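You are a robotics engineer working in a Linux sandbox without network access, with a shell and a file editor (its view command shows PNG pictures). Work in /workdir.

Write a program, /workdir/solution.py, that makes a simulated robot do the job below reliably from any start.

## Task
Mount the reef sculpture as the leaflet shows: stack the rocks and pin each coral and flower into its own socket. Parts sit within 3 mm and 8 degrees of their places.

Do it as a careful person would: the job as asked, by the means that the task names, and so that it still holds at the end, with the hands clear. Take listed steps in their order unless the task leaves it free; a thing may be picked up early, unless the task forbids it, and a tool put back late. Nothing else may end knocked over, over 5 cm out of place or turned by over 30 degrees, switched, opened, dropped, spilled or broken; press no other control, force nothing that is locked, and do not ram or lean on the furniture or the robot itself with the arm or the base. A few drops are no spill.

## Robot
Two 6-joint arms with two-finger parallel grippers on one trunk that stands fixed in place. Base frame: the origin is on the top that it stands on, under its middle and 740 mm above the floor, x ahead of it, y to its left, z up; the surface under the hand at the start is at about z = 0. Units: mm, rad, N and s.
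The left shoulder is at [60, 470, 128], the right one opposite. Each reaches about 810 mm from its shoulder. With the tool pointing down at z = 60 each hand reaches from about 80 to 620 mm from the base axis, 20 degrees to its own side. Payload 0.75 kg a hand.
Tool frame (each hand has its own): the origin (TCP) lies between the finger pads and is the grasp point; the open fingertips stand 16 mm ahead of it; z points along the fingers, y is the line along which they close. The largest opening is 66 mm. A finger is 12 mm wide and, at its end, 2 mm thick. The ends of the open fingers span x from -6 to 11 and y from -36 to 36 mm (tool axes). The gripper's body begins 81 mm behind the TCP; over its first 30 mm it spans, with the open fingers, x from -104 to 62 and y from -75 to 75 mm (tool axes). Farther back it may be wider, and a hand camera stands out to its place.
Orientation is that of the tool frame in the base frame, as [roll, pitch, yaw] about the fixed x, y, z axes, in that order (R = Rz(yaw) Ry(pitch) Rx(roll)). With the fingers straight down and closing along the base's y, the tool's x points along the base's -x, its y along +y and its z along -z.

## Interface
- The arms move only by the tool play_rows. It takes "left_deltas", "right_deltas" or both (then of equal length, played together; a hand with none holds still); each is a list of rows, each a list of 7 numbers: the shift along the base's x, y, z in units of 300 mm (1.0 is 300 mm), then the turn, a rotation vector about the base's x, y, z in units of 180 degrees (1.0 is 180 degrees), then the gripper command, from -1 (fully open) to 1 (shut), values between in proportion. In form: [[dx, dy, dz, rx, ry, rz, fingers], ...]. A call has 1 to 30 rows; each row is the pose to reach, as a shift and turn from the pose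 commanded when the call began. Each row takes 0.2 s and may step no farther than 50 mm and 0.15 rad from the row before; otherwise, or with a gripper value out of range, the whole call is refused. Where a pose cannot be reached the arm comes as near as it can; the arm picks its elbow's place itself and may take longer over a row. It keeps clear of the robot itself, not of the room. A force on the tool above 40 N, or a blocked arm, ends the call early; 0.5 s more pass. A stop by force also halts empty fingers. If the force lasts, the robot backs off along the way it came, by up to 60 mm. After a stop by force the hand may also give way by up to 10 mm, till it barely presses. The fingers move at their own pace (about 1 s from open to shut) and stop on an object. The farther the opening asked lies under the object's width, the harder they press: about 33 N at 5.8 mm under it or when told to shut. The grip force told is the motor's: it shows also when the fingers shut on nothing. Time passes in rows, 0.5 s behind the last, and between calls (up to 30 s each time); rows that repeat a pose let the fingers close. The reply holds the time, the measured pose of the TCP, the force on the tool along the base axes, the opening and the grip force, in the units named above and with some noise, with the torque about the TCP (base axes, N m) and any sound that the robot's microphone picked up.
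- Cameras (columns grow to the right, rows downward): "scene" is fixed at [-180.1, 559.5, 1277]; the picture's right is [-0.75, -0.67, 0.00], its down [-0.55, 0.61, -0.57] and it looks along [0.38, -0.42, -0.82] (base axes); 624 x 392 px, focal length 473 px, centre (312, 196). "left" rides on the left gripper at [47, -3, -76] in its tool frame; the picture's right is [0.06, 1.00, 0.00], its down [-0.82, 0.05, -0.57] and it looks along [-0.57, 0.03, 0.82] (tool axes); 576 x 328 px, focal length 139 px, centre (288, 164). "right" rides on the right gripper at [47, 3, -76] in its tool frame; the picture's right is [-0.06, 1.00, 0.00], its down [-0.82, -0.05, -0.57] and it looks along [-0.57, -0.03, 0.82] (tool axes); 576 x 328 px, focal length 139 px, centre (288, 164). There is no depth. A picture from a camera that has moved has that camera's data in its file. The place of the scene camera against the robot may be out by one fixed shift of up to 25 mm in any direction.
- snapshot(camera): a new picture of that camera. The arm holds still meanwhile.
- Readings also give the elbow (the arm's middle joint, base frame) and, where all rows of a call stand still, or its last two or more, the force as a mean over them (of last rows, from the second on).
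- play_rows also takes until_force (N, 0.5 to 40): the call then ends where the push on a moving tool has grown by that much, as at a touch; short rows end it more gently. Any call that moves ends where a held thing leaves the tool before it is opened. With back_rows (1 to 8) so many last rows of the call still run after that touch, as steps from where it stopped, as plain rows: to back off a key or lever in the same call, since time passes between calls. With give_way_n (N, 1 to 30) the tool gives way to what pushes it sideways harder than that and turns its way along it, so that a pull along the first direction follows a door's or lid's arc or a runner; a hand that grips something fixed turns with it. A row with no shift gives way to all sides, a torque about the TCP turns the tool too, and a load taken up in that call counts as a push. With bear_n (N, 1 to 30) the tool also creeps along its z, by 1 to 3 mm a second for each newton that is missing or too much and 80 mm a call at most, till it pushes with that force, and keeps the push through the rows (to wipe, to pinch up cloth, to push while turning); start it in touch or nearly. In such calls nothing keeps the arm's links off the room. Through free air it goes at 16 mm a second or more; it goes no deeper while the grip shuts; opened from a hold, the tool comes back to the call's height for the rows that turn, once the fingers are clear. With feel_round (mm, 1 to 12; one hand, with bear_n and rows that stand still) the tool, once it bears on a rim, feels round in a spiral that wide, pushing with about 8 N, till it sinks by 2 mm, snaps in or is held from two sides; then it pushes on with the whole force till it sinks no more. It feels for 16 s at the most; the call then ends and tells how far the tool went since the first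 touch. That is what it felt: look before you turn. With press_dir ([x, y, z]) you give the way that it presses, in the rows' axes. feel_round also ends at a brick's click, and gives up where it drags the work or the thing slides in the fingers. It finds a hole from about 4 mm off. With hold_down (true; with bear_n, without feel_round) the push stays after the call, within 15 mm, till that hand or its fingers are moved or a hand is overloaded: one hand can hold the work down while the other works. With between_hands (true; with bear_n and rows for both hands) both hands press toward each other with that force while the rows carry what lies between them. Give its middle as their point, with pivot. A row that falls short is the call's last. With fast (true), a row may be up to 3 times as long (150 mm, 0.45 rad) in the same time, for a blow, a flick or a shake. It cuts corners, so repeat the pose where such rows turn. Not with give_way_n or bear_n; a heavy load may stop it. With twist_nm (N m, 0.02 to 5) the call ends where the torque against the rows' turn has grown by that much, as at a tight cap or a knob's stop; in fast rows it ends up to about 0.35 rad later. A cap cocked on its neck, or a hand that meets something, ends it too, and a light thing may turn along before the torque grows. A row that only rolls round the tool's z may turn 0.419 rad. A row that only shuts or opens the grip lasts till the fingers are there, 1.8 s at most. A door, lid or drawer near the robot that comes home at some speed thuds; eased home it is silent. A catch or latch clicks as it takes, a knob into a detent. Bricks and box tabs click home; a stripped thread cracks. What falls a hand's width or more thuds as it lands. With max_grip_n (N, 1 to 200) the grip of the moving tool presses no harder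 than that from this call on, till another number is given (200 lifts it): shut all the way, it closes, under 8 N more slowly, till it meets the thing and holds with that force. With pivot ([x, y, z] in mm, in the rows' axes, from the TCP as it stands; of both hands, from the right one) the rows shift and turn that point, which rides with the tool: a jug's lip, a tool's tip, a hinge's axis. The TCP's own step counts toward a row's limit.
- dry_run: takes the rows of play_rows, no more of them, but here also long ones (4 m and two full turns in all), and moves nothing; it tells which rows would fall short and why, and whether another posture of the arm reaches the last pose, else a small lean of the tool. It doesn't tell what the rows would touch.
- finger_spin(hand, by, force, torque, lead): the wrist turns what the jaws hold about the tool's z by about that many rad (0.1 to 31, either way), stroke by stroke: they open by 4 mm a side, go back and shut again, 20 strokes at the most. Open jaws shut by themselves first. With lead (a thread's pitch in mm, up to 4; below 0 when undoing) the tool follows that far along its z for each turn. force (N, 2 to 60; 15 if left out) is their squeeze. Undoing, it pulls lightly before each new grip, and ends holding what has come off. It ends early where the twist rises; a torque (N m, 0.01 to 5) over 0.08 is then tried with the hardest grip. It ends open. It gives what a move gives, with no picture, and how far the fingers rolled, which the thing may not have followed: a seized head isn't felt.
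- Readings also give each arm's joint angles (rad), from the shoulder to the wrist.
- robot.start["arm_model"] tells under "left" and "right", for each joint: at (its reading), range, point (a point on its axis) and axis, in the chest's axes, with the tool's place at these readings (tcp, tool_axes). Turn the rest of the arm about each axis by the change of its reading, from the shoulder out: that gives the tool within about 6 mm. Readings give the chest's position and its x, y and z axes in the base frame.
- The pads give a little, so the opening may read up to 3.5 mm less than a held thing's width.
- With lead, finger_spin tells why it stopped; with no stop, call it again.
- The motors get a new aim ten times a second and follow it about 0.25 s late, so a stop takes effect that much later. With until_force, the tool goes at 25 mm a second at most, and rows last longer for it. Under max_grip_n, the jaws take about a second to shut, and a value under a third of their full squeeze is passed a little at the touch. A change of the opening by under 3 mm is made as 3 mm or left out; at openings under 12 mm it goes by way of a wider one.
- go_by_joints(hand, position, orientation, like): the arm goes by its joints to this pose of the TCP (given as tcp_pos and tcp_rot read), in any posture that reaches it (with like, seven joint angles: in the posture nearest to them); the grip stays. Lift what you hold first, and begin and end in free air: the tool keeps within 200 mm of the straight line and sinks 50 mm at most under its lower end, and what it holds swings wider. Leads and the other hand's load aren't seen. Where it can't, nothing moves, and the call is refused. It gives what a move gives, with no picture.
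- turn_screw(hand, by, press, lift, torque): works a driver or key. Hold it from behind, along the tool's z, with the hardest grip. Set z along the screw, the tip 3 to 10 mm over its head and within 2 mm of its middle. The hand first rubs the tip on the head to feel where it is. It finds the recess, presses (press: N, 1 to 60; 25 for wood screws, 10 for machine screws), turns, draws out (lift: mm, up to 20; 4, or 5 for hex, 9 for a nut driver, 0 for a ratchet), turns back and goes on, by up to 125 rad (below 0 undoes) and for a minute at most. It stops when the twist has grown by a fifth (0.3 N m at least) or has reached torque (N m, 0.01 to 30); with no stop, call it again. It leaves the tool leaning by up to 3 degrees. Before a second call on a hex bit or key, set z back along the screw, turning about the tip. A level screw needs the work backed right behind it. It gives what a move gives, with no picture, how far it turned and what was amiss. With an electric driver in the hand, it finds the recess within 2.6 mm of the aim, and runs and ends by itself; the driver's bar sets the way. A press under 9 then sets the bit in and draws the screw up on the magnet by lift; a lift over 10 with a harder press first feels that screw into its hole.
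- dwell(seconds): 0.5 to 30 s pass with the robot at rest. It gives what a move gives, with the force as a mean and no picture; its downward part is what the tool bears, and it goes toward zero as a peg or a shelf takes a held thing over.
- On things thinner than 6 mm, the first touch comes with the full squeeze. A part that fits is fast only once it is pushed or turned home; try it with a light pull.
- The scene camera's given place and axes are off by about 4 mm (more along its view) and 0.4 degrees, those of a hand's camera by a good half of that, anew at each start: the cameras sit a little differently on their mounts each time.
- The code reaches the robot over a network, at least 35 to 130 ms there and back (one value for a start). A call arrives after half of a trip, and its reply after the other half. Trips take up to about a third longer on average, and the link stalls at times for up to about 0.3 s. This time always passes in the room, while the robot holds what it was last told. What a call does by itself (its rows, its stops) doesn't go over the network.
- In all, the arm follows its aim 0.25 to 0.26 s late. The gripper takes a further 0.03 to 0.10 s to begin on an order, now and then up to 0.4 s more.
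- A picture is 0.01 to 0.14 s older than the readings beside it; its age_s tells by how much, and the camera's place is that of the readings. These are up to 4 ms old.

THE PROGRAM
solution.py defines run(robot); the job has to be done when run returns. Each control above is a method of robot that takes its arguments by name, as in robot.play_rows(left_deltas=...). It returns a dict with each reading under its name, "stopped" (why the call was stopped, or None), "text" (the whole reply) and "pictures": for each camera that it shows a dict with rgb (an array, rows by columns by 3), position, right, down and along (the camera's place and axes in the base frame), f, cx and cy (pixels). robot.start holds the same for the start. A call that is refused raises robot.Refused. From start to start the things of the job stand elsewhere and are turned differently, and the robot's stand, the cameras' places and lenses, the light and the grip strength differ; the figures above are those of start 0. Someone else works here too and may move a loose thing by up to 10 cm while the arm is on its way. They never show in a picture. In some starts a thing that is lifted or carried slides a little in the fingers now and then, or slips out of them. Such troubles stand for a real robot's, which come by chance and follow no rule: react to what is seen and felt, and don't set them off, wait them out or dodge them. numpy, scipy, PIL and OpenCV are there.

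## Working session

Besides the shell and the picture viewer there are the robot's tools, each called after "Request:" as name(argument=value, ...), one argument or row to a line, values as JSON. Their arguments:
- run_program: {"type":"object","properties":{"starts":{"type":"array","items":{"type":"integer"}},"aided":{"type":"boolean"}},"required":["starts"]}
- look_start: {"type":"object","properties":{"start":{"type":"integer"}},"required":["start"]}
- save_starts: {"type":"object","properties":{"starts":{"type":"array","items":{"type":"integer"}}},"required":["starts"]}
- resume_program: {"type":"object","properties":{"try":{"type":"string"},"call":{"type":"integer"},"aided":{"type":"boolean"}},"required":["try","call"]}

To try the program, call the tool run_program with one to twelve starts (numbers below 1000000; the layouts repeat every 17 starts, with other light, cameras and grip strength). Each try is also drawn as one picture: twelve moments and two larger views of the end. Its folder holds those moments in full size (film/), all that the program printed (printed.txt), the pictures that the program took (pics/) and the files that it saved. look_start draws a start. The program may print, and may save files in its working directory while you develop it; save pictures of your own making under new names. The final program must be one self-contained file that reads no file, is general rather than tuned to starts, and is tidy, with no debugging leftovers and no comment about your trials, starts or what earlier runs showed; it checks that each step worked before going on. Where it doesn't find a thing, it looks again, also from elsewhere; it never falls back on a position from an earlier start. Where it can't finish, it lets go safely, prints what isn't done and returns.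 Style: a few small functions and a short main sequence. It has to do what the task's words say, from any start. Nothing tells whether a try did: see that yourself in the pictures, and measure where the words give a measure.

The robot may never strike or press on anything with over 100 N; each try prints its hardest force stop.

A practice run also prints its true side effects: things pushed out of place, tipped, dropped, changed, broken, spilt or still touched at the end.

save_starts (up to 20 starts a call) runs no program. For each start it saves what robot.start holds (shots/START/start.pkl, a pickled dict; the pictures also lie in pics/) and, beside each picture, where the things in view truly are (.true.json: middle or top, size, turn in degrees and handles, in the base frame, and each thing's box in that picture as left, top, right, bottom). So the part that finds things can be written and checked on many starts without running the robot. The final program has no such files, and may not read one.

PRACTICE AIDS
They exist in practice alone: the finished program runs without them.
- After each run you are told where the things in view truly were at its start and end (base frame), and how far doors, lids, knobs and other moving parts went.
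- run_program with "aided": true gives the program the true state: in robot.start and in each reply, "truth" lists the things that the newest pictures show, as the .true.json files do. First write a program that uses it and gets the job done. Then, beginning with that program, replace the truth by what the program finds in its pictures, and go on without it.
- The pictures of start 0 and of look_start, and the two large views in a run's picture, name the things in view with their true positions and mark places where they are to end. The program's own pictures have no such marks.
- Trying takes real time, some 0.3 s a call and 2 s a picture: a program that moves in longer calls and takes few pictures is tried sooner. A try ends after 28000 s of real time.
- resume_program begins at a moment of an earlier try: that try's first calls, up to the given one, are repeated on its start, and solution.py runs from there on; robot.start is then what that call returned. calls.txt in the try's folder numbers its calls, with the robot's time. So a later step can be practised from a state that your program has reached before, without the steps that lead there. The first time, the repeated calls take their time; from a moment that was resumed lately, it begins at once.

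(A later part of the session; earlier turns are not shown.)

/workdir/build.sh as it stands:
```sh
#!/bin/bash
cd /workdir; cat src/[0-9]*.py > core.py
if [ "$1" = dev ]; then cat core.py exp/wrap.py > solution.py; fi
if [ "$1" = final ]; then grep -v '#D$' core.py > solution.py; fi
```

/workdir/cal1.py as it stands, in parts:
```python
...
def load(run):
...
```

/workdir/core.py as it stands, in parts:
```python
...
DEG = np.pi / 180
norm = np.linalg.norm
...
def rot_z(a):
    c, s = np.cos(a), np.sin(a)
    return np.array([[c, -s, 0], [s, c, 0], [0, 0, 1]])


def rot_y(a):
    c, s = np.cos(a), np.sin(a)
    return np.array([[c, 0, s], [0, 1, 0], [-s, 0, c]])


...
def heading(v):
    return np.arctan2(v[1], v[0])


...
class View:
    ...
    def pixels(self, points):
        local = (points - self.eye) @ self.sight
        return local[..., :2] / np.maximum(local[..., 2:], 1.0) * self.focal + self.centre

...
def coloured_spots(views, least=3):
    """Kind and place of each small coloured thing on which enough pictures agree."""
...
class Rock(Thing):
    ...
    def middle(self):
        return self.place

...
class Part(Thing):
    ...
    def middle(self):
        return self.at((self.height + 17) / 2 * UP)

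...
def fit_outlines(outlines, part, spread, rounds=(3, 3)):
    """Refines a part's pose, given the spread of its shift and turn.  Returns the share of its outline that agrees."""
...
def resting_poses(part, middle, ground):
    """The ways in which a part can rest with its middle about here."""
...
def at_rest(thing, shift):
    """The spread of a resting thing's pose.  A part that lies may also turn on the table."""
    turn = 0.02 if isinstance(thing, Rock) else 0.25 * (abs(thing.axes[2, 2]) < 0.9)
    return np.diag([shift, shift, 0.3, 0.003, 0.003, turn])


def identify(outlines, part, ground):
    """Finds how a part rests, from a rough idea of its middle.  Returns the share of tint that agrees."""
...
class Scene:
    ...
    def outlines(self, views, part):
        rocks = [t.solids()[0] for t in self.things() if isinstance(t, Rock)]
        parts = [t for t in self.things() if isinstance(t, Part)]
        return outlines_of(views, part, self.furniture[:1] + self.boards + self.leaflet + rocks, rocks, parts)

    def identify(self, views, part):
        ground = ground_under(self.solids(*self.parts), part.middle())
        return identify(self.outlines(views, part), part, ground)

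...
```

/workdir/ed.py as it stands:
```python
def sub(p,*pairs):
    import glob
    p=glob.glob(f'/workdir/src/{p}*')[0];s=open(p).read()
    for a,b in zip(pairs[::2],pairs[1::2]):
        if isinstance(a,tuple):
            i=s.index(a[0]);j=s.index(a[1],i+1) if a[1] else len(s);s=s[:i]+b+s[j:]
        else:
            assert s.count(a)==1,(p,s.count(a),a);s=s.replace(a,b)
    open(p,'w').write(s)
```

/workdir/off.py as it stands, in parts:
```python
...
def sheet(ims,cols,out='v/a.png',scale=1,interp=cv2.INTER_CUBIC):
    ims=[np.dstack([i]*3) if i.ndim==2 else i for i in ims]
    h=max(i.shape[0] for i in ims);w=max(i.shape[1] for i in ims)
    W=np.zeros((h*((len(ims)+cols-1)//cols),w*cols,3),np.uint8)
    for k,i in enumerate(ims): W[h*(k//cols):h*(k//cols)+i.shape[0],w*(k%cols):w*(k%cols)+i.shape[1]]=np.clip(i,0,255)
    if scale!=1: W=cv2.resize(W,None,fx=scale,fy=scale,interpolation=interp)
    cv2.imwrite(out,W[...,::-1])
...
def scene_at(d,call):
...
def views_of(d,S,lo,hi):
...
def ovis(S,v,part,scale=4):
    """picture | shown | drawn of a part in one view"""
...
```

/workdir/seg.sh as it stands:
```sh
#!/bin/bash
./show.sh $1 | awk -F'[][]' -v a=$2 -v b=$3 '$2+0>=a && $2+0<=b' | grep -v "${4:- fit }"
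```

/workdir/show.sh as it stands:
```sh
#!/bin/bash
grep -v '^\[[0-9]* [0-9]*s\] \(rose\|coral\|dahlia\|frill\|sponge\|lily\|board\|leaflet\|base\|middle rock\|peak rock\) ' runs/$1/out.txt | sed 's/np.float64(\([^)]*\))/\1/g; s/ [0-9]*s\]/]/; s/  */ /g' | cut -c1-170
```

```bash
cd /workdir && cat src/70_act.py; cat exp/wrap.py
```

```text
# ---------------------------------------------------------------- going and looking

def park(scene, arm):
    goal = arm.joints([300, 470 * arm.sign, 260], tool(0, 0))
    if abs(goal - arm.q).max() > 0.12:
        arm.travel(route(scene, arm, goal))


def go(scene, arm, goal):
    """Takes an arm to these readings, once the other one is out of the way."""
    park(scene, scene.arms[arm is scene.arms[0]])
    arm.travel(route(scene, arm, goal))


def look_from(scene, arm, stations):
    views = []
    for q in stations:
        go(scene, arm, q)
        views.append(arm.look())
    return views


def lookouts(scene, arm):
    """Readings from which to look over an arm's half of the table; they shift from one survey to the next."""
    n = scene.surveys - 1
    for x, y, z, yaw, pitch in LOOKOUTS:
        usual, shifted = (arm.joints([x + k * np.cos(2.4 * n), y * arm.sign + k * np.sin(2.4 * n), z],
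                                     tool((k / 2 * np.sin(1.7 * n) - yaw * arm.sign) * DEG, pitch * DEG)) for k in (0, 30))
        free = n and allowed(shifted) and strain(shifted) < 3 and clearance(arm, [shifted], hand_balls(WIDE), scene.solids(), 20.0) >= 20
        yield shifted if free else usual


def survey(scene):
    """Looks over the table with the free hands."""
    views, scene.surveys = [], scene.surveys + 1
    for arm in scene.arms:
        if not arm.held:
            arm.opening = WIDE
            views += look_from(scene, arm, list(lookouts(scene, arm)))
    scene.locate(views)
    scene.fresh = True
    for seat in scene.seats:
        if not seat.thing and not any(arm.held for arm in scene.arms):
            recheck(scene, seat)


def recheck(scene, seat):
    """Looks whether a seat is filled after all: by a thing that was seen at it, or by a part that was seen nowhere."""
    loose = [thing for thing in scene.things() if thing.name == seat.name and not thing.mounted]
    for thing in loose or [Part(seat.name, *seat.pose)]:
        before = thing.pose
        if norm(thing.place - seat.pose[0]) < 6 and is_seated(scene, thing, seat, look_around(scene, thing)):
            scene.parts += [thing] * (not loose)
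            return
        thing.pose = before


def look_around(scene, thing, count=3):
    """Close pictures of a thing, by the arm on its side as far as it can take them."""
    point, views = thing.middle(), []
    for arm in sorted(scene.arms, key=lambda a: norm(a.shoulder - point) + 0.2 * norm(a.pose()[0] - point)):
        if len(views) < 2:
            arm.opening = WIDE
            views += look_from(scene, arm, plan_looks(scene, arm, thing, count - len(views)))
    return views


def examine(scene, thing):
    """Measures from close by how a loose thing rests, and its neighbours too."""
    views = look_around(scene, thing)
    if isinstance(thing, Rock):
        found = thing.refit(scene, views, at_rest(thing, 3))
    else:
        guess, thing.rolled = thing.middle(), False
        others = [part for part in scene.parts if part is not thing]
        spots = [place for kind, place, _ in coloured_spots(views, 2) if TINTS[kind] == TINTS[thing.name]
                 and norm(place - guess) < min([110] + [norm(place - part.middle()) for part in others])]
        trials = []
        for middle in spots[:2] + [guess]:
            thing.place = thing.place + middle - thing.middle()
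            trials.append((scene.identify(views, thing), thing.pose))
            if trials[-1][0] > 0.6:
                break
        agreement, thing.pose = max(trials, key=lambda trial: trial[0])
        found = agreement > 0.4
        for part in others:
            if not part.mounted and norm(part.middle() - thing.middle()) < 70:
                before = part.pose
                if len(scene.outlines(views, part)) < 2 or scene.identify(views, part) < 0.4:
                    part.pose = before
    note("examined", thing.name, found, thing.place, round(np.arccos(thing.axes[2, 2]) / DEG), round(heading(thing.axes[:, 2]) / DEG))  #D
    if not found:
        raise Trouble(f"the {thing.name} is not where it was")
    return views


# ---------------------------------------------------------------- handling things

HOVER = 35.0
SEARCH = [(0, 0), (0, 0), (0, 0), (2.5, 0), (-2.5, 0), (0, 2.5), (0, -2.5), (4.5, 0), (-4.5, 0)]
SIDESTEPS = [(0, 0), (14, 0), (28, 0), (42, 0), (0, 28), (0, -28), (0, 56), (0, -56), (0, 84), (0, -84)]


def check_hold(scene, arm, view):
    """Makes sure that the thing is still in the fingers, and measures how it sits there."""
    thing = arm.held
    if arm.width < thing.width - 12:
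        arm.held = None
        raise Trouble(f"the {thing.name} has slipped out")
    spread = np.kron(np.eye(2), rot_z(heading(view.tool[1][:, 1]))) * [0.7, 1.2, 4.0, 0.05, 0.02, 0.02]
    hold = arm.first_hold
    for _ in range(8):
        thing.pose = before = beyond(view.tool, hold)
        if not thing.refit(scene, [view], spread):
            note("      hold not seen")  #D
            return
        note("      hold", thing.place - before[0], turn_of(within(view.tool, thing.pose)[1] @ hold[1].T) / DEG, arm.width)  #D
        arm.hold = hold = within(view.tool, thing.pose)
        if norm(turn_of(thing.axes @ before[1].T)) < 2.5 * DEG:
            return


def pick(scene, thing, seat):
    scene.fresh, seat.chosen = False, thing
    views = examine(scene, thing)
    arm, hold, opening, thing.pose = plan_grip(scene, thing, seat)
    arm.opening = opening
    place, axes = holder(thing.pose, hold)
    go(scene, arm, arm.joints(place + HOVER * UP, axes))
    expected, view = thing.middle(), arm.look()
    thing.refit(scene, [view, *views], at_rest(thing, 3))
    if not thing.refit(scene, [view], np.minimum(at_rest(thing, 3), np.diag([3, 3, 3, 1, 1, 0.04]))) or norm(thing.middle() - expected) > 8:
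        raise Trouble(f"the {thing.name} is not where it was")
    place, axes = holder(thing.pose, hold)
    arm.settle(place + 20 * UP, axes, 2.0)
    arm.failed.append(arm.joints(place, axes))
    miss = arm.settle(place, axes)
    if norm(miss[:2]) > 4 or miss[2] > 4:
        raise Trouble(f"the fingers do not get to the {thing.name}")
    note("      at grip", arm.pose()[0] - place)  #D
    arm.grip(0)
    if abs(arm.width - thing.width) > 7:
        raise Trouble(f"the fingers missed the {thing.name}")
    arm.failed.pop()
    offset, turn = within(arm.pose(), thing.pose)
    arm.held, arm.origin = thing, thing.pose
    arm.hold = arm.first_hold = offset - (offset + thing.grip * turn[:, 2]) * [0, 1, 0], turn
    arm.creep(arm.pose()[0] + 16 * UP, axes, 3.0)
    arm.creep(place + HOVER * UP, axes, 6.0)
    check_hold(scene, arm, arm.look())


def lower(arm, place, axes):
    """Lowers the tool gently to a pose; returns by how much it is held up."""
    short = arm.creep(place, axes, 2.5)[2]
    return short if short < 1 else arm.creep(place - 4 * UP, axes, 2.5)[2] - 4


def let_go(arm, by):
    """Eases off, opens the fingers and draws them up."""
    width = arm.width
    arm.ease()
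    arm.grip(min(width + by, WIDE))
    arm.held = None
    place, axes = arm.pose()
    arm.creep(place + HOVER * UP, axes, 5.0)


def over(arm, seat, turn, height, step=(0, 0)):
    """The tool's pose that has the held thing so high above its seat, and a step ahead and aside."""
    place, axes = holder(beyond(seat.pose, (height * UP, rot_z(turn))), arm.hold)
    return place + rot_z(heading(-axes[:, 0]))[:, :2] @ step, axes


def marks(scene, arm, seat, view, margin):
    """The rings that tell where a seat is, as far as they show past the held thing."""
    rings = type(seat.rock).sockets if isinstance(arm.held, Rock) else [seat.point + PIN * UP]
    solids = scene.solids() + arm.held.moved(beyond(view.tool, arm.hold)).solids()
    return [ring for ring in rings if view.sample(grid(seat.rock.at(ring), margin, margin))[1].all()
            and not hidden(solids, seat.rock.at(ring), view.eye, margin)]


def sighted(scene, arm, seat):
    """Measures the held thing and its seat in one picture; tells whether the seat shows."""
    view, before = arm.look(), seat.pose[0]
    check_hold(scene, arm, view)
    seat.rock.sockets = np.array(marks(scene, arm, seat, view, 3))
    rings = fit_rings([view], seat.rock, np.diag([2, 2, 0.1, 0.001, 0.001, 0.01]))
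    note("      ring", len(seat.rock.sockets), rings, seat.pose[0] - before)  #D
    return rings > 0


def vantage(scene, arm, seat, turn):
    """The nearest readings from which a seat shows well past the held thing."""
    stations = [arm.joints(*over(arm, seat, turn, arm.held.entry + height, step)) for step in SIDESTEPS for height in (34, 55)]
    free = [q for q in stations if allowed(q) and clearance(arm, [q], balls_of(arm), scene.solids()) > 5]
    return max(stations[:1] + free, key=lambda q: min(len(marks(scene, arm, seat, arm.view.imagined(q), 7)), 3))


def set_in(scene, arm, seat, turn, short):
    """Sights the seat past the held thing, feels the thing in and lets go.  Tells whether it went in at once."""
    def aim(height):
        place, axes = over(arm, goal, turn, height, step)
        return place + amends, axes

    def lowered_to(height):
        return height + lower(arm, *aim(height))

    thing, goal, amends = arm.held, Seat(seat.name, copy(seat.rock), seat.point), np.zeros(3)
    go(scene, arm, vantage(scene, arm, goal, turn))
    seen = sighted(scene, arm, goal) or scene.fresh
    above = arm.joints(*over(arm, goal, turn, thing.entry + 34))
    if abs(above - arm.q).max() > 0.04:
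        go(scene, arm, above)
    for tries, step in enumerate(SEARCH):
        if seen:
            arm.settle(*aim(thing.entry + 17), 2.0)
        if not (seen := sighted(scene, arm, goal) or seen):
            raise Trouble(f"the place of the {seat.name} is not where it was")
        arm.settle(*aim(thing.entry + 4))
        note("      over", step, arm.pose()[0] - aim(0)[0])  #D
        if lowered_to(thing.entry - 7) < thing.entry - 3 and lowered_to(short) < thing.entry - 5:
            note("      in", arm.pose()[0] - aim(short)[0])  #D
            thing.pose, miss = beyond(goal.pose, (0 * UP, rot_z(turn))), arm.pose()[0] - aim(short)[0]
            let_go(arm, RELEASE_BY)
            return not tries and norm(miss) < 3.5
        # The height of the touch tells what one picture cannot: how far along the line of sight the seat is.
        miss, sight = arm.pose()[0] - aim(thing.entry)[0], goal.pose[0] - beyond(arm.pose(), arm.lens())[0]
        amends = np.clip(miss[2] + amends[2], -4, 4) * sight / sight[2] - miss * [0.6, 0.6, 0]
        note("      held up", miss, amends)  #D
        arm.look()  #D
        arm.bias = np.zeros(3)
        arm.creep(arm.pose()[0] + 28 * UP, aim(0)[1])
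    put_down(scene, arm, seat)
    raise Trouble(f"the {thing.name} does not go in")


def put_down(scene, arm, seat):
    """Sets a rock back where it was; lays a part on the table, where it can be gripped for its seat."""
    thing = arm.held
    pose = arm.origin
    if isinstance(thing, Part):
        score, way = plan_lay(scene, arm, thing, arm.hold, resting_places(scene, thing, seat))
        note("lay", score, way and way[0], way and way[1][:, 2])  #D
        pose = way if score > -np.inf else pose
    seat.lays += 1
    place, axes = holder(pose, arm.hold)
    go(scene, arm, arm.joints(place + HOVER * UP, axes))
    arm.settle(place + 8 * UP, axes, 2.0)
    lower(arm, place, axes)
    thing.pose = pose
    let_go(arm, OPEN_BY)
    thing.rolled = True


def is_seated(scene, thing, seat, views):
    """Measures whether a thing sits in its seat, and notes it."""
    thing.pose = seat.pose
    if isinstance(thing, Rock):
        rock = copy(seat.rock)
        spread = np.diag([2, 2, 2, 0.02, 0.02, 0.02])
        there = rock.refit(scene, views, at_rest(rock, 2)) and thing.refit(scene, views, spread)
        offset, turn = within((rock.at(seat.point), rock.axes), thing.pose)
        thing.pose = beyond(seat.pose, (offset, turn))
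        note("seated", thing.name, there, offset, turn_of(turn) / DEG)  #D
        thing.mounted = there and norm(offset) < 2.5 and norm(turn_of(turn)) < 4 * DEG
    elif thing.name == "lily":
        thing.mounted = is_covered(views, thing.at(PIN * UP))
    else:
        expected = thing.middle()
        there = thing.refit(scene, views, np.diag([2, 2, 3, 0.06, 0.06, 0]))
        note("seated", thing.name, there, thing.middle() - expected)  #D
        thing.mounted = there and norm((thing.middle() - expected) / [5, 5, 3.3]) < 1
        thing.pose = seat.pose if thing.mounted else thing.pose
    seat.thing = thing if thing.mounted else None
    return thing.mounted




# ---- development wrapper
import pickle, sys, os, time as _time, traceback
np.set_printoptions(precision=1, suppress=True, linewidth=200)
class Log:
    now = 0.0
    count = 0
    def __init__(s, robot):
        s.r = robot; s.Refused = robot.Refused; s.start = robot.start
        s.f = open("log.pkl", "wb"); s.put("start", {}, robot.start)
    def put(s, name, kw, reply):
        r = dict(reply)
        r["pictures"] = {k: {**p, "rgb": cv2.imencode(".png", np.ascontiguousarray(p["rgb"], np.uint8))[1]} for k, p in (r.get("pictures") or {}).items()}
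        pickle.dump((name, kw, r), s.f); s.f.flush()
    def __getattr__(s, name):
        def f(**kw):
            Log.count += 1
            try: r = getattr(s.r, name)(**kw)
            except s.Refused as e:
                s.put(name, kw, {"refused": str(e)}); raise
            Log.now = r.get("time", Log.now); s.put(name, kw, r); return r
        return f
def note(*a):
    print(f"[{Log.count} {Log.now:.0f}s]", *[round(float(x), 2) if isinstance(x, (float, np.floating)) else x for x in a])
_run = run
def run(robot):
    old = sys.stdout; sys.stdout = open("out.txt", "w", buffering=1)
    try: _run(Log(robot))
    except Exception: traceback.print_exc(file=sys.stdout)
    sys.stdout = old
    print("".join(open("out.txt").readlines()[-3:])[-400:])
def dump(scene):
    things = [*scene.rocks, *scene.parts] + [a.held for a in scene.arms if a.held and a.held not in scene.parts and a.held not in scene.rocks]
    ix = lambda t: None if t is None else things.index(t)
    d = dict(things=[(t.name, t.place, t.axes, t.mounted) for t in things],
             arms=[{**{k: v for k, v in vars(a).items() if k not in ("robot", "held", "view")}, "held": ix(a.held)} for a in scene.arms],
             seats=[(s.name, scene.rocks.index(s.rock), s.point, ix(s.thing)) for s in scene.seats],
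             solids={k: [vars(s) for s in getattr(scene, k)] for k in ("furniture", "boards", "leaflet")})
    with open("scenes.pkl", "ab") as f: pickle.dump((Log.count, d), f)
```

```bash
cd /workdir && export OMP_NUM_THREADS=1 OPENBLAS_NUM_THREADS=1 && python3 - <<'E'
from ed import sub
sub('45', '''    if np.hypot(red, blue) < 0.12:
        return "lily"
''', '', '''    return max(hues, key=lambda kind: np.cos(hues[kind] * DEG - np.arctan2(blue, red)))
''', '''    kind = max(hues, key=lambda kind: np.cos(hues[kind] * DEG - np.arctan2(blue, red)))
    return "lily" if np.hypot(red, blue) < (0.2 if kind == "sponge" else 0.08) else kind    # white looks bluish
''')
E
./build.sh dev && python3 - <<'E'
import pickle,numpy as np
R=pickle.load(open('/workdir/v/l2.pkl','rb'))
hues = {"rose": 25, "coral": -5, "dahlia": -78, "frill": -145, "sponge": 135}
def dk(red,blue):
    kind = max(hues, key=lambda kind: np.cos(hues[kind] * np.pi/180 - np.arctan2(blue, red)))
    return "lily" if np.hypot(red, blue) < (0.2 if kind == "sponge" else 0.08) else kind
bad=0;tot=0
for d,o in R:
    for x,c in zip(o,'rcsfddcsfrfrrscdl'):
        v=[dk(*r[:2])[0] for r in x[:5]];tot+=len(v)
        if set(v)!={c}: print(d,c,v);bad+=1
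print(bad,tot)
E
cat off.py; ./seg.sh 024_start42 560 600 XXX | cut -c1-170
```

```text
0 3687
import pickle,os,time,sys
from core import *
np.set_printoptions(precision=2,suppress=True,linewidth=170)
def sheet(ims,cols,out='v/a.png',scale=1,interp=cv2.INTER_CUBIC):
    ims=[np.dstack([i]*3) if i.ndim==2 else i for i in ims]
    h=max(i.shape[0] for i in ims);w=max(i.shape[1] for i in ims)
    W=np.zeros((h*((len(ims)+cols-1)//cols),w*cols,3),np.uint8)
    for k,i in enumerate(ims): W[h*(k//cols):h*(k//cols)+i.shape[0],w*(k%cols):w*(k%cols)+i.shape[1]]=np.clip(i,0,255)
    if scale!=1: W=cv2.resize(W,None,fx=scale,fy=scale,interpolation=interp)
    cv2.imwrite(out,W[...,::-1])
class Stub: pass
def survey6(s,fresh=False):
    L=pickle.load(open(f'runs/006_start{s}/log.pkl','rb'));r=Stub();r.start=L[0][1]
    arms=[Arm(r,h) for h in ('left','right')];f=f'v/cal{s}.npy'
    if os.path.exists(f) and not fresh:
        for a,e in zip(arms,np.load(f)): a.errors=e
    V=[View(arms[e[1]=='right'],e[2]['pictures'][e[1]]) for e in L if e[0]=='snap' and e[1]!='scene']
    if not arms[0].errors.any():
        t=time.time();calibrate(arms,V);np.save(f,[a.errors for a in arms]);print('cal',s,time.time()-t)
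        for a in arms: print(a.errors*np.r_[[57.3]*6,1,1,1,57.3,57.3,1,1,1,[57.3]*3])
    truth={}
    for e in L:
        if e[0]=='snap':
            for t in e[2].get('truth') or []: truth[str(t['centre'])]=t
    return arms,V,list(truth.values())
def setgrey(arms,V):
    for a in arms:
        c=[x.sample(grid([350,-40,42],25,5)) for x in V if x.arm is a];a.grey=np.median(np.vstack([k[s] for k,s in c]),0)
NM={'pinned rose':'rose','pinned tube sponge':'sponge','pinned dahlia':'dahlia','pinned lettuce coral':'frill','pinned branch coral':'coral'}
SHIFT={0:(7.5,0,0),2:(1,-3,0),7:(0,0,0),9:(-1,0,0),14:(-1.5,-1,0),15:(-4,0,0)}
def readlog(d):
    f=open(f'runs/{d}/log.pkl','rb');L=[]
    while True:
        try: e=pickle.load(f)
        except Exception: return L
        L.append(e)
def pics(r):
    return {**r,'pictures':{k:{**p,'rgb':cv2.imdecode(p['rgb'],-1)} for k,p in (r.get('pictures') or {}).items()}}
def logviews(d,cal=None):
    L=readlog(d);r=Stub();r.start=pics(L[0][2]);arms=[Arm(r,h) for h in ('left','right')];V={}
    for a,e in zip(arms,np.load(f'runs/{d}/cal.npy') if cal is None else cal): a.errors=e
    for k,(n,kw,rep) in enumerate(L):
        if 'left_tcp_pos' in rep:
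            for a in arms: a.read(rep)
        if n=='snapshot' and kw['camera']!='scene':
            V[k]=View(arms[kw['camera']=='right'],pics(rep)['pictures'][kw['camera']]);V[k].poses=[(*a.pose(),a.width,a.q) for a in arms];V[k].truth=rep.get('truth')
    return arms,V,L
import core
def note(*a): print(*[round(float(x),2) if isinstance(x,(float,np.floating)) else x for x in a])
core.note=note
def scene6(s):
    arms,V,T=survey6(s);r=Stub();r.start=pickle.load(open(f'runs/006_start{s}/log.pkl','rb'))[0][1]
    S=Scene(r);S.arms=arms;core.calibrate=lambda a,v:0;S.locate(V);return S,V,T
def scenes(d):
    f=open(f'runs/{d}/scenes.pkl','rb');D={}
    while True:
        try: k,x=pickle.load(f);D[k]=x
        except Exception: return D
def scene_at(d,call):
    D=scenes(d);x=D[max(k for k in D if k<=call)]
    r=Stub();r.start=pics(pickle.load(open(f'runs/{d}/log.pkl','rb'))[2]);S=Scene(r)
    T=list(S.rocks)+[Part(n,p,a) for n,p,a,m in x['things'][3:]]
    for t,(n,p,a,m) in zip(T,x['things']): t.place,t.axes,t.mounted=p,a,m
    S.parts=T[3:]
    for a,v in zip(S.arms,x['arms']): vars(a).update(v);a.held=None if v['held'] is None else T[v['held']]
    S.seats=[Seat(n,S.rocks[k],p) for n,k,p,t in x['seats']]
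    for s,(n,k,p,t) in zip(S.seats,x['seats']): s.thing=None if t is None else T[t]
    for k,l in x['solids'].items():
        o=[]
        for v in l: s=Solid.__new__(Solid);vars(s).update(v);o.append(s)
        setattr(S,k,o)
    return S
def views_of(d,S,lo,hi):
    V={};keep=[(a.q,a.width) for a in S.arms];f=open(f'runs/{d}/log.pkl','rb')
    for k in range(hi+1):
        try: n,kw,rep=pickle.load(f)
        except Exception: break
        if 'left_tcp_pos' in rep:
            for a in S.arms: a.read(rep)
        if k>=lo and n=='snapshot' and kw['camera']!='scene':
            V[k]=View(S.arms[kw['camera']=='right'],pics(rep)['pictures'][kw['camera']]);V[k].truth=rep.get('truth')
    for a,(q,w) in zip(S.arms,keep): a.q,a.width=q,w
    return V
def crop(v,p,half=30,n=200):
    along=unit(p-v.eye);ac=unit(np.cross(along,UP));dn=np.cross(along,ac)
    t=np.linspace(-half,half,n);P=p+t[None,:,None]*ac+t[:,None,None]*dn
    return v.sample(P)[0]
def ovis(S,v,part,scale=4):
    """picture | shown | drawn of a part in one view"""
    os_=S.outlines([v],part)
    if not os_: return None
    o=os_[0];centre=o.eye+o.frame[:,2]*o.depth
    rgb,seen=v.sample(centre+PATCH@o.frame[:,:2].T)
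    xy=np.linalg.lstsq(AROUND,o.reach,rcond=None)[0].T;ij=np.rint((xy-PATCH[0,0])/1.2).astype(int)
    A=np.zeros((*PATCH.shape[:2],3));A[...,2]=90
    A[ij[:,0],ij[:,1]]=np.c_[o.shown,o.drawn(part.place,part.axes[:,2]),0*o.shown]*255
    t=lambda a:cv2.resize(np.ascontiguousarray(np.swapaxes(a,0,1)).astype(np.float32),None,fx=scale,fy=scale,interpolation=cv2.INTER_CUBIC)
    return np.hstack([t(rgb),t(A)])
def cached6(s):
    f=f'v/scene6_{s}.pkl'
    if not os.path.exists(f):
        S,V,T=scene6(s)
        for a in S.arms: a.robot=None
        pickle.dump((S,V,T),open(f,'wb'))
    return pickle.load(open(f,'rb'))
def first_survey(d):
    f=f'v/fs_{d}.pkl'
    if not os.path.exists(f):
        c=min(scenes(d));S=scene_at(d,c);V=views_of(d,S,0,c)
        for a in S.arms: a.robot=None
        pickle.dump((S,V),open(f,'wb'))
    return pickle.load(open(f,'rb'))
[560] over (0, -2.5) [-0.1 0.3 16.3]
[562] held up [ 1.9 3.1 -1. ] [-1.2 4.9 -3.2]
[567] fit dahlia 0.83 [-1.3 0.1 0.9] [-1.1 -1.7 0. ]
[567] hold [-0.1 -1.3 0.9] [ 0.6 -1.7 -1. ] 31.5
[567] ring 1 1 [-0.2 -0.1 -0. ]
[569] over (4.5, 0) [ 0.4 0.1 17.2]
[573] in [0.4 3.5 7.6]
[582] fit dahlia 0.62 [-0.6 12.4 4.1] [ 0.9 2. -0. ]
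[582] seated dahlia True [ 0.3 11.9 4.1]
[582] TROUBLE the dahlia does not sit right
```

```bash
cd /workdir && ./seg.sh 024_start49 622 660 XXX | cut -c1-170; echo; ./seg.sh 024_start65 325 350 XXX | cut -c1-170; echo; ./seg.sh 023_start43 1085 1215 | cut -c1-170 | head -50; cat tk.py mv.py
```

```text
[623] at grip [-0.5 0.6 1.9]
[627] fit rose 0.0 [0. 0. 0.] [0. 0. 0.]
[627] hold not seen
[627] seat plan 6.83 (0.5235987755982988, 0.0)
[629] fit rose 0.0 [0. 0. 0.] [0. 0. 0.]
[629] hold not seen
[629] ring 1 1 [-0.4 -0.1 -0. ]
[633] fit rose 0.0 [0. 0. 0.] [0. 0. 0.]
[633] hold not seen
[633] ring 1 1 [0.4 0.1 0. ]
[635] over (0, 0) [ 0. 0.5 17.2]
[638] in [1.7 3.3 5.2]
[647] fit rose 0.79 [1.4 7.3 0.7] [ 1.7 -1.3 -0. ]
[647] seated rose True [0.9 6.6 0.7]
[647] TROUBLE the rose does not sit right

[328] frill [(0.88, 64), (0.88, 64), (0.72, 64), (0.71, 180)]
[328] examined frill True [ 579. -328.7 2.3] 64 -164
[328] grip frill right score -4.78 pick -3.76 hold -30.0 46.0
[330] fit frill 0.88 [-0.1 0.1 -0.1] [0.2 0.1 0.1]
[330] fit frill 0.9 [ 0.3 0.4 -0.7] [0.2 0. 0.1]
[337] at grip [-0. -0.2 -0.1]
[341] fit frill 0.88 [ 1.2 -0.5 -0.5] [-0.1 -0.2 0. ]
[341] hold [ 1.1 -0.4 0.8] [ 0.1 -0.2 0. ] 31.9
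[341] seat plan -3.4 (5.585053606381854, 0.0)
[343] fit frill 0.94 [ 1.1 -0.6 -0.9] [-0.1 -0.3 0. ]
[343] hold [ 0.4 -1.2 -0.9] [ 0.1 -0.3 0. ] 31.9
[343] ring 0 0 [0. 0. 0.]
[344] fit frill 0.94 [ 1.1 -0.6 -1. ] [-0.1 -0.3 0. ]
[344] hold [ 0.5 -1.2 -1. ] [ 0.1 -0.3 0. ] 31.9
[344] ring 0 0 [0. 0. 0.]
[344] TROUBLE the place of the frill is not where it was

[1085] hold not seen
[1085] ring 1 1 [ 0.3 -0. -0. ]
[1087] over (4.5, 0) [ 0.5 -0.7 18.2]
[1089] held up [ 2.3 1.5 -0. ] [-1.3 2.1 -2.6]
[1094] hold not seen
[1094] ring 1 1 [-0. -0.1 -0. ]
[1096] over (-4.5, 0) [ 0.7 -0.7 16.9]
[1098] held up [ 2. 2.2 -0. ] [-1.1 2. -2.6]
[1100] TROUBLE the lily does not go in
[1149] TROUBLE the base is not in sight
[1197] seat plan 6.9 (1.2217304763960306, 0.0)
[1197] lay 7.27 [ 91.1 -135.4 2.4] [0.4 0.7 0.6]
[1207] ===== lily peak rock [ 0. 0. -13.]
[1213] lily [(0.74, 54), (0.74, 54), (0.73, 54), (0.64, 90)]
[1213] examined lily True [ 86.5 -139. 1.5] 54 56
[1213] grip lily right score 9.69 pick 7.57 hold 36.0 50.0
from off import *
d,name,lo,hi=sys.argv[1],sys.argv[2],int(sys.argv[3]),int(sys.argv[4])
D=scenes(d)
S=scene_at(d,hi);a=[a for a in S.arms if a.held][0];f=open(f'runs/{d}/log.pkl','rb');print('base',S.base.place)
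for k in sorted(D):
    if lo<=k<=hi:
        x=D[k]['arms'][S.arms.index(a)]
        if x['held'] is not None: print('hold at',k,x['hold'][0],x['hold'][1][:,2])
for k in range(hi+1):
    n,kw,r=pickle.load(f)
    if k>=lo and 'left_tcp_pos' in r:
        a.read(r);p=a.pose()
        T=[t for t in r.get('truth') or [] if name in t['name'] and norm(np.array(t['centre'])-p[0])<45]
        if T: print(k,n[:4],'tcp',p[0].round(1),'true',T[0]['centre'],'diff',(T[0]['centre']-p[0]).round(1),'in tool',((T[0]['centre']-p[0])@p[1]).round(1),T[0].get('size'),T[0].get('turn'),'F',r[a.side+'_ft_force'])
from off import *
# jumps of loose things in the truth, with the hands' state
d,name,lo,hi=sys.argv[1],sys.argv[2],int(sys.argv[3]),int(sys.argv[4]);f=open(f'runs/{d}/log.pkl','rb');seen=[]
for k in range(hi+1):
    n,kw,r=pickle.load(f)
    for t in r.get('truth') or []:
        c=np.array(t['centre'])
        if name in t['name'] and all(norm(c-s)>2.5 for s in seen):
            seen.append(c)
            if k>=lo: print(k,c.round().astype(int).tolist(),end='; ')
print()
```

```bash
cd /workdir && export OMP_NUM_THREADS=1 OPENBLAS_NUM_THREADS=1 && ./seg.sh 024_start42 470 561 | cut -c1-150 | head -70; ./seg.sh 024_start49 605 626 XXX | cut -c1-170; python3 tk.py 024_start49 rose 623 640; for r in 023 024; do for d in runs/${r}_start*; do echo -n "$(grep -ac 'hold not seen' $d/out.txt) "; done; echo; done; grep -ah -B1 'hold not seen' runs/02[34]_start*/out.txt | grep -a fit | awk '{print $4, ($5==0)}' | sort | uniq -c
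```

```text
[475] ===== dahlia base [ 0. -111. -13.]
[481] dahlia [(0.63, 90), (0.58, 58), (0.57, 58), (0.57, 58)]
[481] examined dahlia True [ 213.3 -123.4 16. ] 90 99
[481] grip dahlia right score 6.72 pick 5.82 hold 60.0 46.0
[490] at grip [ 0.2 0.9 -0.2]
[494] hold [-0.4 -0.6 -0.2] [-0.1 -2.3 0.2] 31.5
[494] seat plan 5.07 (1.5707963267948966, 0.0)
[496] hold [-0.6 0.2 -1. ] [-0.1 -1.8 0.2] 31.5
[496] ring 1 1 [-0.1 0.6 0. ]
[500] hold [-0.6 -0. -0.9] [-0.4 -1.5 0.8] 31.5
[500] ring 1 1 [-0.1 0.5 0. ]
[502] over (0, 0) [ 0.8 -0.3 17.4]
[504] held up [-0.6 2. -1.7] [ 0.5 2.1 -1.7]
[509] hold [-0.6 -0.8 0.1] [-0.2 -1.2 0.4] 31.5
[509] ring 1 1 [0.1 0. 0. ]
[511] over (0, 0) [ 0.3 -0. 16.4]
[515] held up [-1.3 2. -5. ] [ 1. 8. -4.]
[520] hold [-0.7 -1.2 1.4] [-0.4 0.9 0.6] 31.5
[520] ring 1 1 [-0. -0.2 -0. ]
[522] over (0, 0) [-0.1 0.5 18.8]
[524] held up [0.7 4.4 4. ] [-0.4 -2.6 0. ]
[529] hold [-0.4 -0.1 1.8] [ 0.1 -0.9 -0.1] 31.5
[529] ring 1 1 [ 0.1 -0.1 -0. ]
[532] over (2.5, 0) [ 0.2 -0.3 16.8]
[534] held up [ 1.8 2.3 -0.6] [-1.1 -0. -0.6]
[539] hold [-0.4 -0.9 1.7] [ 0.3 -1.6 -0.6] 31.5
[539] ring 1 1 [ 0. -0.4 -0. ]
[542] over (-2.5, 0) [ 0.6 0.4 17.4]
[544] held up [ 1.7 2.6 -0.5] [-1. 0.9 -1.1]
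[549] hold [-0.5 -0.8 1.9] [ 0.3 -1.6 -0.6] 31.5
[549] ring 1 1 [-0.1 0.3 0. ]
[551] over (0, 2.5) [-0.3 -0.4 17. ]
[553] held up [ 2.1 2.6 -1.1] [-1.1 3.1 -2.2]
[558] hold [ 0.1 -1.5 2.2] [ 0.6 -1.2 -1.1] 31.5
[558] ring 1 1 [0.1 0.3 0. ]
[560] over (0, -2.5) [-0.1 0.3 16.3]
[608] ===== rose base [-85.6 -34.3 -13. ]
[614] rose [(0.62, 58), (0.62, 58), (0.61, 58), (0.6, 58)]
[614] examined rose True [ 229.3 -174.6 2.3] 58 132
[614] grip rose right score 0.74 pick -1.33 hold 36.0 46.0
[616] fit rose 0.57 [0.2 1. 0.6] [ 1.4 0.2 -0.9]
[616] fit rose 0.58 [0.4 0.2 0.5] [ 0.1 0. -0.1]
[623] at grip [-0.5 0.6 1.9]
base [346.75 -42.68  41.9 ]
hold at 627 [19.85  0.17 33.09] [-0.59 -0.01 -0.81]
623 play tcp [ 207.3 -151.4   26.6] true [213.0, -159.0, 11.0] diff [  5.7  -7.6 -15.6] in tool [ 3.1  2.  17.9] [34.0, 34.0, 34.0] None F [-1.9, -0.8, 8.4]
624 play tcp [ 208.  -150.9   25.7] true [213.0, -158.0, 11.0] diff [  5.   -7.1 -14.7] in tool [ 2.8  2.3 16.7] [34.0, 34.0, 34.0] None F [-0.3, -1.5, 6.6]
625 play tcp [ 208.1 -151.7   38.6] true [213.0, -159.0, 23.0] diff [  4.9  -7.3 -15.6] in tool [ 2.5  2.5 17.5] [34.0, 34.0, 34.0] None F [-0.3, 0.6, -3.6]
626 play tcp [ 206.8 -153.    57.3] true [212.0, -161.0, 42.0] diff [  5.2  -8.  -15.3] in tool [ 3.3  2.5 17.6] [34.0, 34.0, 34.0] None F [-1.3, 0.6, -3.6]
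628 play tcp [256.3 -76.6 121.3] true [264.0, -65.0, 107.0] diff [  7.7  11.6 -14.3] in tool [-1.4  6.2 18.9] [34.0, 34.0, 34.0] None F [0.0, 0.7, 2.0]
630 play tcp [257.7 -79.1 109.4] true [266.0, -68.0, 95.0] diff [  8.3  11.1 -14.4] in tool [-1.8  5.6 19.1] [34.0, 34.0, 34.0] None F [0.3, 0.1, 2.7]
631 play tcp [257.3 -79.1 102.6] true [265.0, -68.0, 88.0] diff [  7.7  11.1 -14.6] in tool [-1.3  5.9 18.9] [34.0, 34.0, 34.0] None F [0.2, 1.4, 2.2]
632 play tcp [257.5 -77.9  98.8] true [266.0, -67.0, 84.0] diff [  8.5  10.9 -14.8] in tool [-1.5  5.3 19.5] [34.0, 34.0, 34.0] None F [0.5, 0.3, 1.3]
634 play tcp [258.1 -78.2  91.2] true [266.0, -67.0, 77.0] diff [  7.9  11.2 -14.2] in tool [-1.7  5.9 18.8] [34.0, 34.0, 34.0] None F [0.4, 0.5, 1.4]
635 play tcp [257.9 -78.   84.7] true [266.0, -67.0, 70.0] diff [  8.1  11.  -14.7] in tool [-1.4  5.7 19.2] [34.0, 34.0, 34.0] None F [0.7, -0.3, 2.6]
636 play tcp [257.4 -77.9  74.4] true [266.0, -67.0, 60.0] diff [  8.6  10.9 -14.4] in tool [-1.8  5.3 19.2] [34.0, 34.0, 34.0] None F [-0.4, 1.1, 4.1]
637 play tcp [258.7 -76.5  73.4] true [267.0, -65.0, 59.0] diff [  8.3  11.5 -14.4] in tool [-1.7  5.9 19.2] [34.0, 34.0, 34.0] None F [0.3, -0.7, 5.8]
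638 play tcp [259.6 -75.2  72.6] true [267.0, -64.0, 58.0] diff [  7.4  11.2 -14.6] in tool [-0.7  6.  18.9] [34.0, 34.0, 34.0] None F [0.9, -0.1, 10.1]
639 play tcp [259.7 -75.3  72.8] true [267.0, -64.0, 58.0] diff [  7.3  11.3 -14.8] in tool [-0.6  6.1 19. ] [34.0, 34.0, 34.0] None F [0.1, 0.2, -1.2]
640 play tcp [259.2 -75.6  72.4] true [265.0, -62.0, 56.0] diff [  5.8  13.6 -16.4] in tool [ 0.5  8.9 20.3] [34.0, 34.0, 34.0] None F [0.0, -0.1, -1.9]
0 0 0 0 3 3 12 0 0 0 0 2 
0 0 0 2 5 4 0 0 0 0 1 2 
      3 dahlia 1
     10 lily 0
     13 lily 1
      5 rose 1
```

```bash
cd /workdir && export OMP_NUM_THREADS=1 OPENBLAS_NUM_THREADS=1 && python3 - <<'E'
from off import *
S=scene_at('024_start49',630);V=views_of('024_start49',S,615,634)
ims=[]
for k in sorted(V)[-4:]:
    v=V[k];im=v.rgb.copy();im[v.clear==0]=(im[v.clear==0]*0.6).astype(np.uint8);ims.append(im[120:,150:430]);print(k)
sheet(ims,2,scale=2)
E
```

```text
616
627
629
633
```

View /workdir/v/a.png

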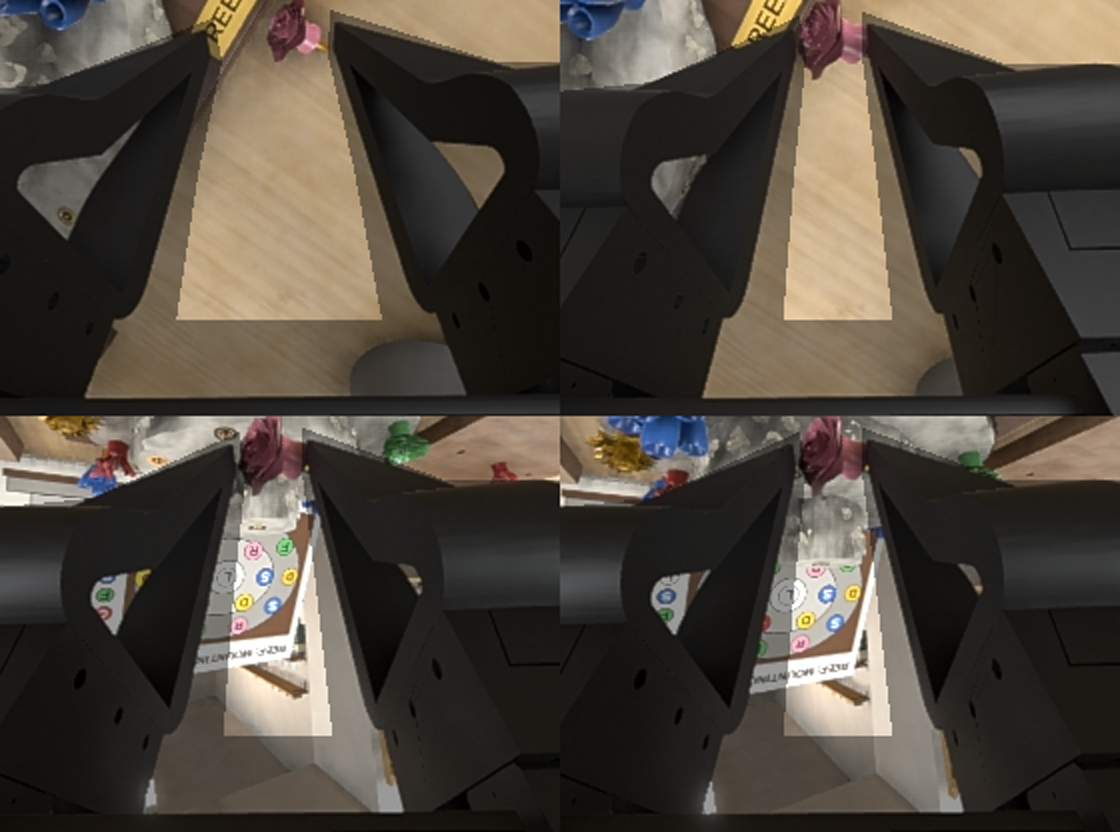

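```bash
cd /workdir && export OMP_NUM_THREADS=1 OPENBLAS_NUM_THREADS=1 && python3 - <<'E'
from off import *
d='024_start49'
S=scene_at(d,608);V=views_of(d,S,608,616);ks=sorted(V);print(ks)
p=min([t for t in S.parts if t.name=='rose'],key=lambda t:norm(t.middle()-[213,-159,12]))
print(p.place,p.middle(),p.axes[:,2])
vs=[V[k] for k in ks[:3]]
print([[t['centre'] for t in V[k].truth if 'rose' in t['name'] and norm(np.array(t['centre'])-[213,-159,12])<60] for k in ks])
print([(k,pl) for k,pl,n in coloured_spots(vs,2) if k in('rose','coral')])
ims=[]
p.place=np.array([229.3,-174.6,2.3]);p.axes=rot_z(132*DEG)@rot_y(58*DEG)
ims+=[ovis(S,V[k],p) for k in ks]
print(S.identify(vs,p),p.place,heading(p.axes[:,2])/DEG)
ims+=[ovis(S,V[k],p) for k in ks]
sheet([i if i is not None else np.zeros((5,5,3)) for i in [ims[j] for j in (0,4,1,5,2,6,3,7)]],2)
E
./seg.sh 024_start49 0 612 | grep -a 'rose' | tail -20 | cut -c1-150
```

```text
[610, 612, 614, 616]
[ 183.76 -141.34   21.66] [ 179.4  -116.61   17.23] [-0.17  0.97 -0.17]
[[[213.0, -159.0, 11.0]], [[213.0, -159.0, 11.0]], [[213.0, -159.0, 11.0]], [[213.0, -159.0, 11.0]]]
[('rose', array([ 215.43, -160.13,   13.69]))]
    rose [(np.float64(0.58), 58), (np.float64(0.58), 58), (np.float64(0.56), 58), (np.float64(0.56), 58)]
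0.5761535756795271 [ 227.42 -176.53    2.18] 126.05109958772843
[286] ===== rose base [ 85.6 34.3 -13. ]
[293] rose [(0.89, 0), (0.66, 58), (0.65, 58), (0.64, 58)]
[293] examined rose True [ 56.4 -327.4 -0.5] 0 145
[293] grip rose right score 1.87 pick 1.83 hold 21.0 46.0
[322] seated rose True [-0.2 -0.6 0.5]
[377] rose [(0.7, 180), (0.63, 58), (0.63, 58), (0.62, 58)]
[581] ===== rose base [-85.6 -34.3 -13. ]
[587] rose [(0.79, 180), (0.64, 58), (0.63, 58), (0.63, 58)]
[587] examined rose True [ 325.4 -524.8 32.1] 180 136
[587] grip rose right score -0.18 pick -1.04 hold 140.0 46.0
[608] ===== rose base [-85.6 -34.3 -13. ]
```

View /workdir/v/a.png

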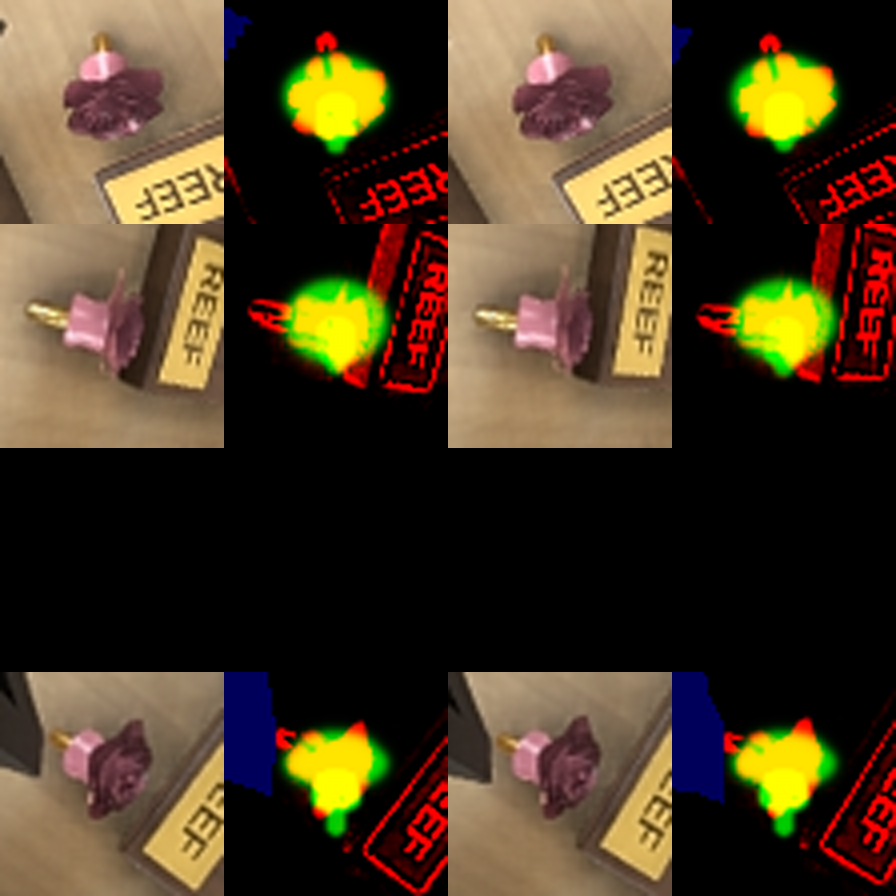

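```bash
cd /workdir && export OMP_NUM_THREADS=1 OPENBLAS_NUM_THREADS=1 && python3 - <<'E'
from off import *
d='024_start49'
S=scene_at(d,608);V=views_of(d,S,608,616);ks=sorted(V)
p=min([t for t in S.parts if t.name=='rose'],key=lambda t:norm(t.middle()-[213,-159,12]))
vs=[V[k] for k in ks[:3]]
p.place=p.place+np.array([215.4,-160.1,13.7])-p.middle()
O=S.outlines(vs,p);print(len(O),[o.range for o in O],[o.ground for o in O])
m=p.middle();res=[]
for pose in resting_poses(p,m,0.0):
    p.pose=pose;a=fit_outlines(O,p,at_rest(p,5),(1,));b=fit_outlines(O,p,at_rest(p,5),(2,3))
    print(round(heading(pose[1][:,2])/DEG),round(np.arccos(pose[1][2,2])/DEG),round(a,2),round(b,2),round(heading(p.axes[:,2])/DEG),p.middle());res.append((b,p.pose))
p.pose=max(res,key=lambda r:r[0])[1]
a=fit_outlines(O,p,np.diag([5,5,5,.5,.5,.5]),(5,5));print(a,p.place,p.middle(),round(heading(p.axes[:,2])/DEG),round(np.arccos(p.axes[2,2])/DEG))
for tilt in (50,70,90,110,130):
  for yaw in (0,30,60):
    ax=rot_z(yaw*DEG)@rot_y(tilt*DEG);p.pose=m-ax[:,2]*25.5,ax
    a=fit_outlines(O,p,np.diag([5,5,5,.5,.5,.5]),(5,5));print(tilt,yaw,round(a,2),p.place,round(heading(p.axes[:,2])/DEG),round(np.arccos(p.axes[2,2])/DEG))
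ims=[]
for k in ks:
    v=V[k];c=v.pixels(m).astype(int);print(k,v.eye,c);ims.append(cv2.getRectSubPix(v.rgb,(140,120),(float(c[0]),float(c[1]))))
sheet(ims,2,scale=3)
E
```

```text
2 [np.float64(149.3119131294613), np.float64(184.90664121057438)] [np.float64(-0.04999999999999716), np.float64(-0.04999999999999716)]
0 0 0.51 0.55 -30 [ 214.31 -155.24   25.01]
0 180 0.59 0.59 -147 [ 215.65 -161.86    8.67]
0 58 0.59 0.61 9 [ 216.74 -158.85   16.09]
0 90 0.52 0.55 10 [ 218.06 -157.76   15.88]
30 58 0.57 0.59 24 [ 217.28 -158.34   16.08]
30 90 0.51 0.53 29 [ 218.05 -157.88   15.99]
60 58 0.56 0.57 64 [ 215.53 -157.53   16.03]
60 90 0.49 0.52 63 [ 216.98 -156.46   15.87]
90 58 0.59 0.61 112 [ 214.73 -158.69   15.8 ]
90 90 0.53 0.56 96 [ 214.59 -156.74   15.98]
120 58 0.61 0.62 125 [ 214.76 -158.98   15.85]
120 90 0.56 0.58 119 [ 214.17 -156.3    16.21]
150 58 0.6 0.62 133 [ 214.77 -158.62   15.86]
150 90 0.52 0.56 139 [ 213.09 -157.38   15.91]
180 58 0.55 0.57 164 [ 213.45 -158.34   15.95]
180 90 0.45 0.48 -178 [ 212.57 -159.68   15.94]
-150 58 0.53 0.55 -152 [ 212.67 -160.76   16.14]
-150 90 0.52 0.56 -143 [ 212.56 -161.99   15.91]
-120 58 0.49 0.52 -130 [ 212.73 -160.97   16.06]
-120 90 0.58 0.59 -122 [ 213.63 -161.9    16.12]
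-90 58 0.45 0.48 -97 [ 215.13 -162.91   16.  ]
-90 90 0.52 0.54 -92 [ 216.07 -163.2    15.81]
-60 58 0.41 0.44 -55 [ 217.7  -161.73   15.83]
-60 90 0.5 0.51 -62 [ 216.82 -162.69   15.69]
-30 58 0.47 0.54 -14 [ 218.43 -160.71   16.21]
-30 90 0.52 0.54 -28 [ 218.29 -162.07   15.88]
0.6260407992858662 [ 227.26 -176.5    -4.07] [ 215.23 -160.87   12.09] 128 51
50 0 0.62 [ 198.09 -162.73    0.7 ] 13 46
50 30 0.63 [ 198.78 -163.34    0.15] 16 44
50 60 0.62 [ 201.36 -165.63   -2.92] 26 40
70 0 0.61 [ 194.57 -161.52    5.19] 7 64
70 30 0.6 [ 194.47 -163.6     7.24] 12 69
70 60 0.61 [ 217.91 -176.06   -6.78] 99 40
90 0 0.61 [ 194.51 -162.06    5.35] 8 65
90 30 0.59 [ 195.11 -166.25    8.6 ] 19 72
90 60 0.56 [ 208.67 -179.86    7.21] 74 69
110 0 0.64 [ 200.84 -148.31   27.44] -41 128
110 30 0.55 [ 199.67 -173.63    9.14] 45 68
110 60 0.55 [ 209.39 -180.36   12.74] 75 78
130 0 0.62 [ 205.76 -150.45   31.63] -47 144
130 30 0.61 [ 211.1  -157.51   36.64] -34 167
130 60 0.59 [ 212.06 -164.54   36.69] 48 167
610 [225.79 -87.08 143.52] [346  88]
612 [ 109.3  -147.68  164.63] [334  69]
614 [ 226.68 -203.94  111.24] [261  -6]
616 [ 206.24 -175.53  150.62] [295 134]
```

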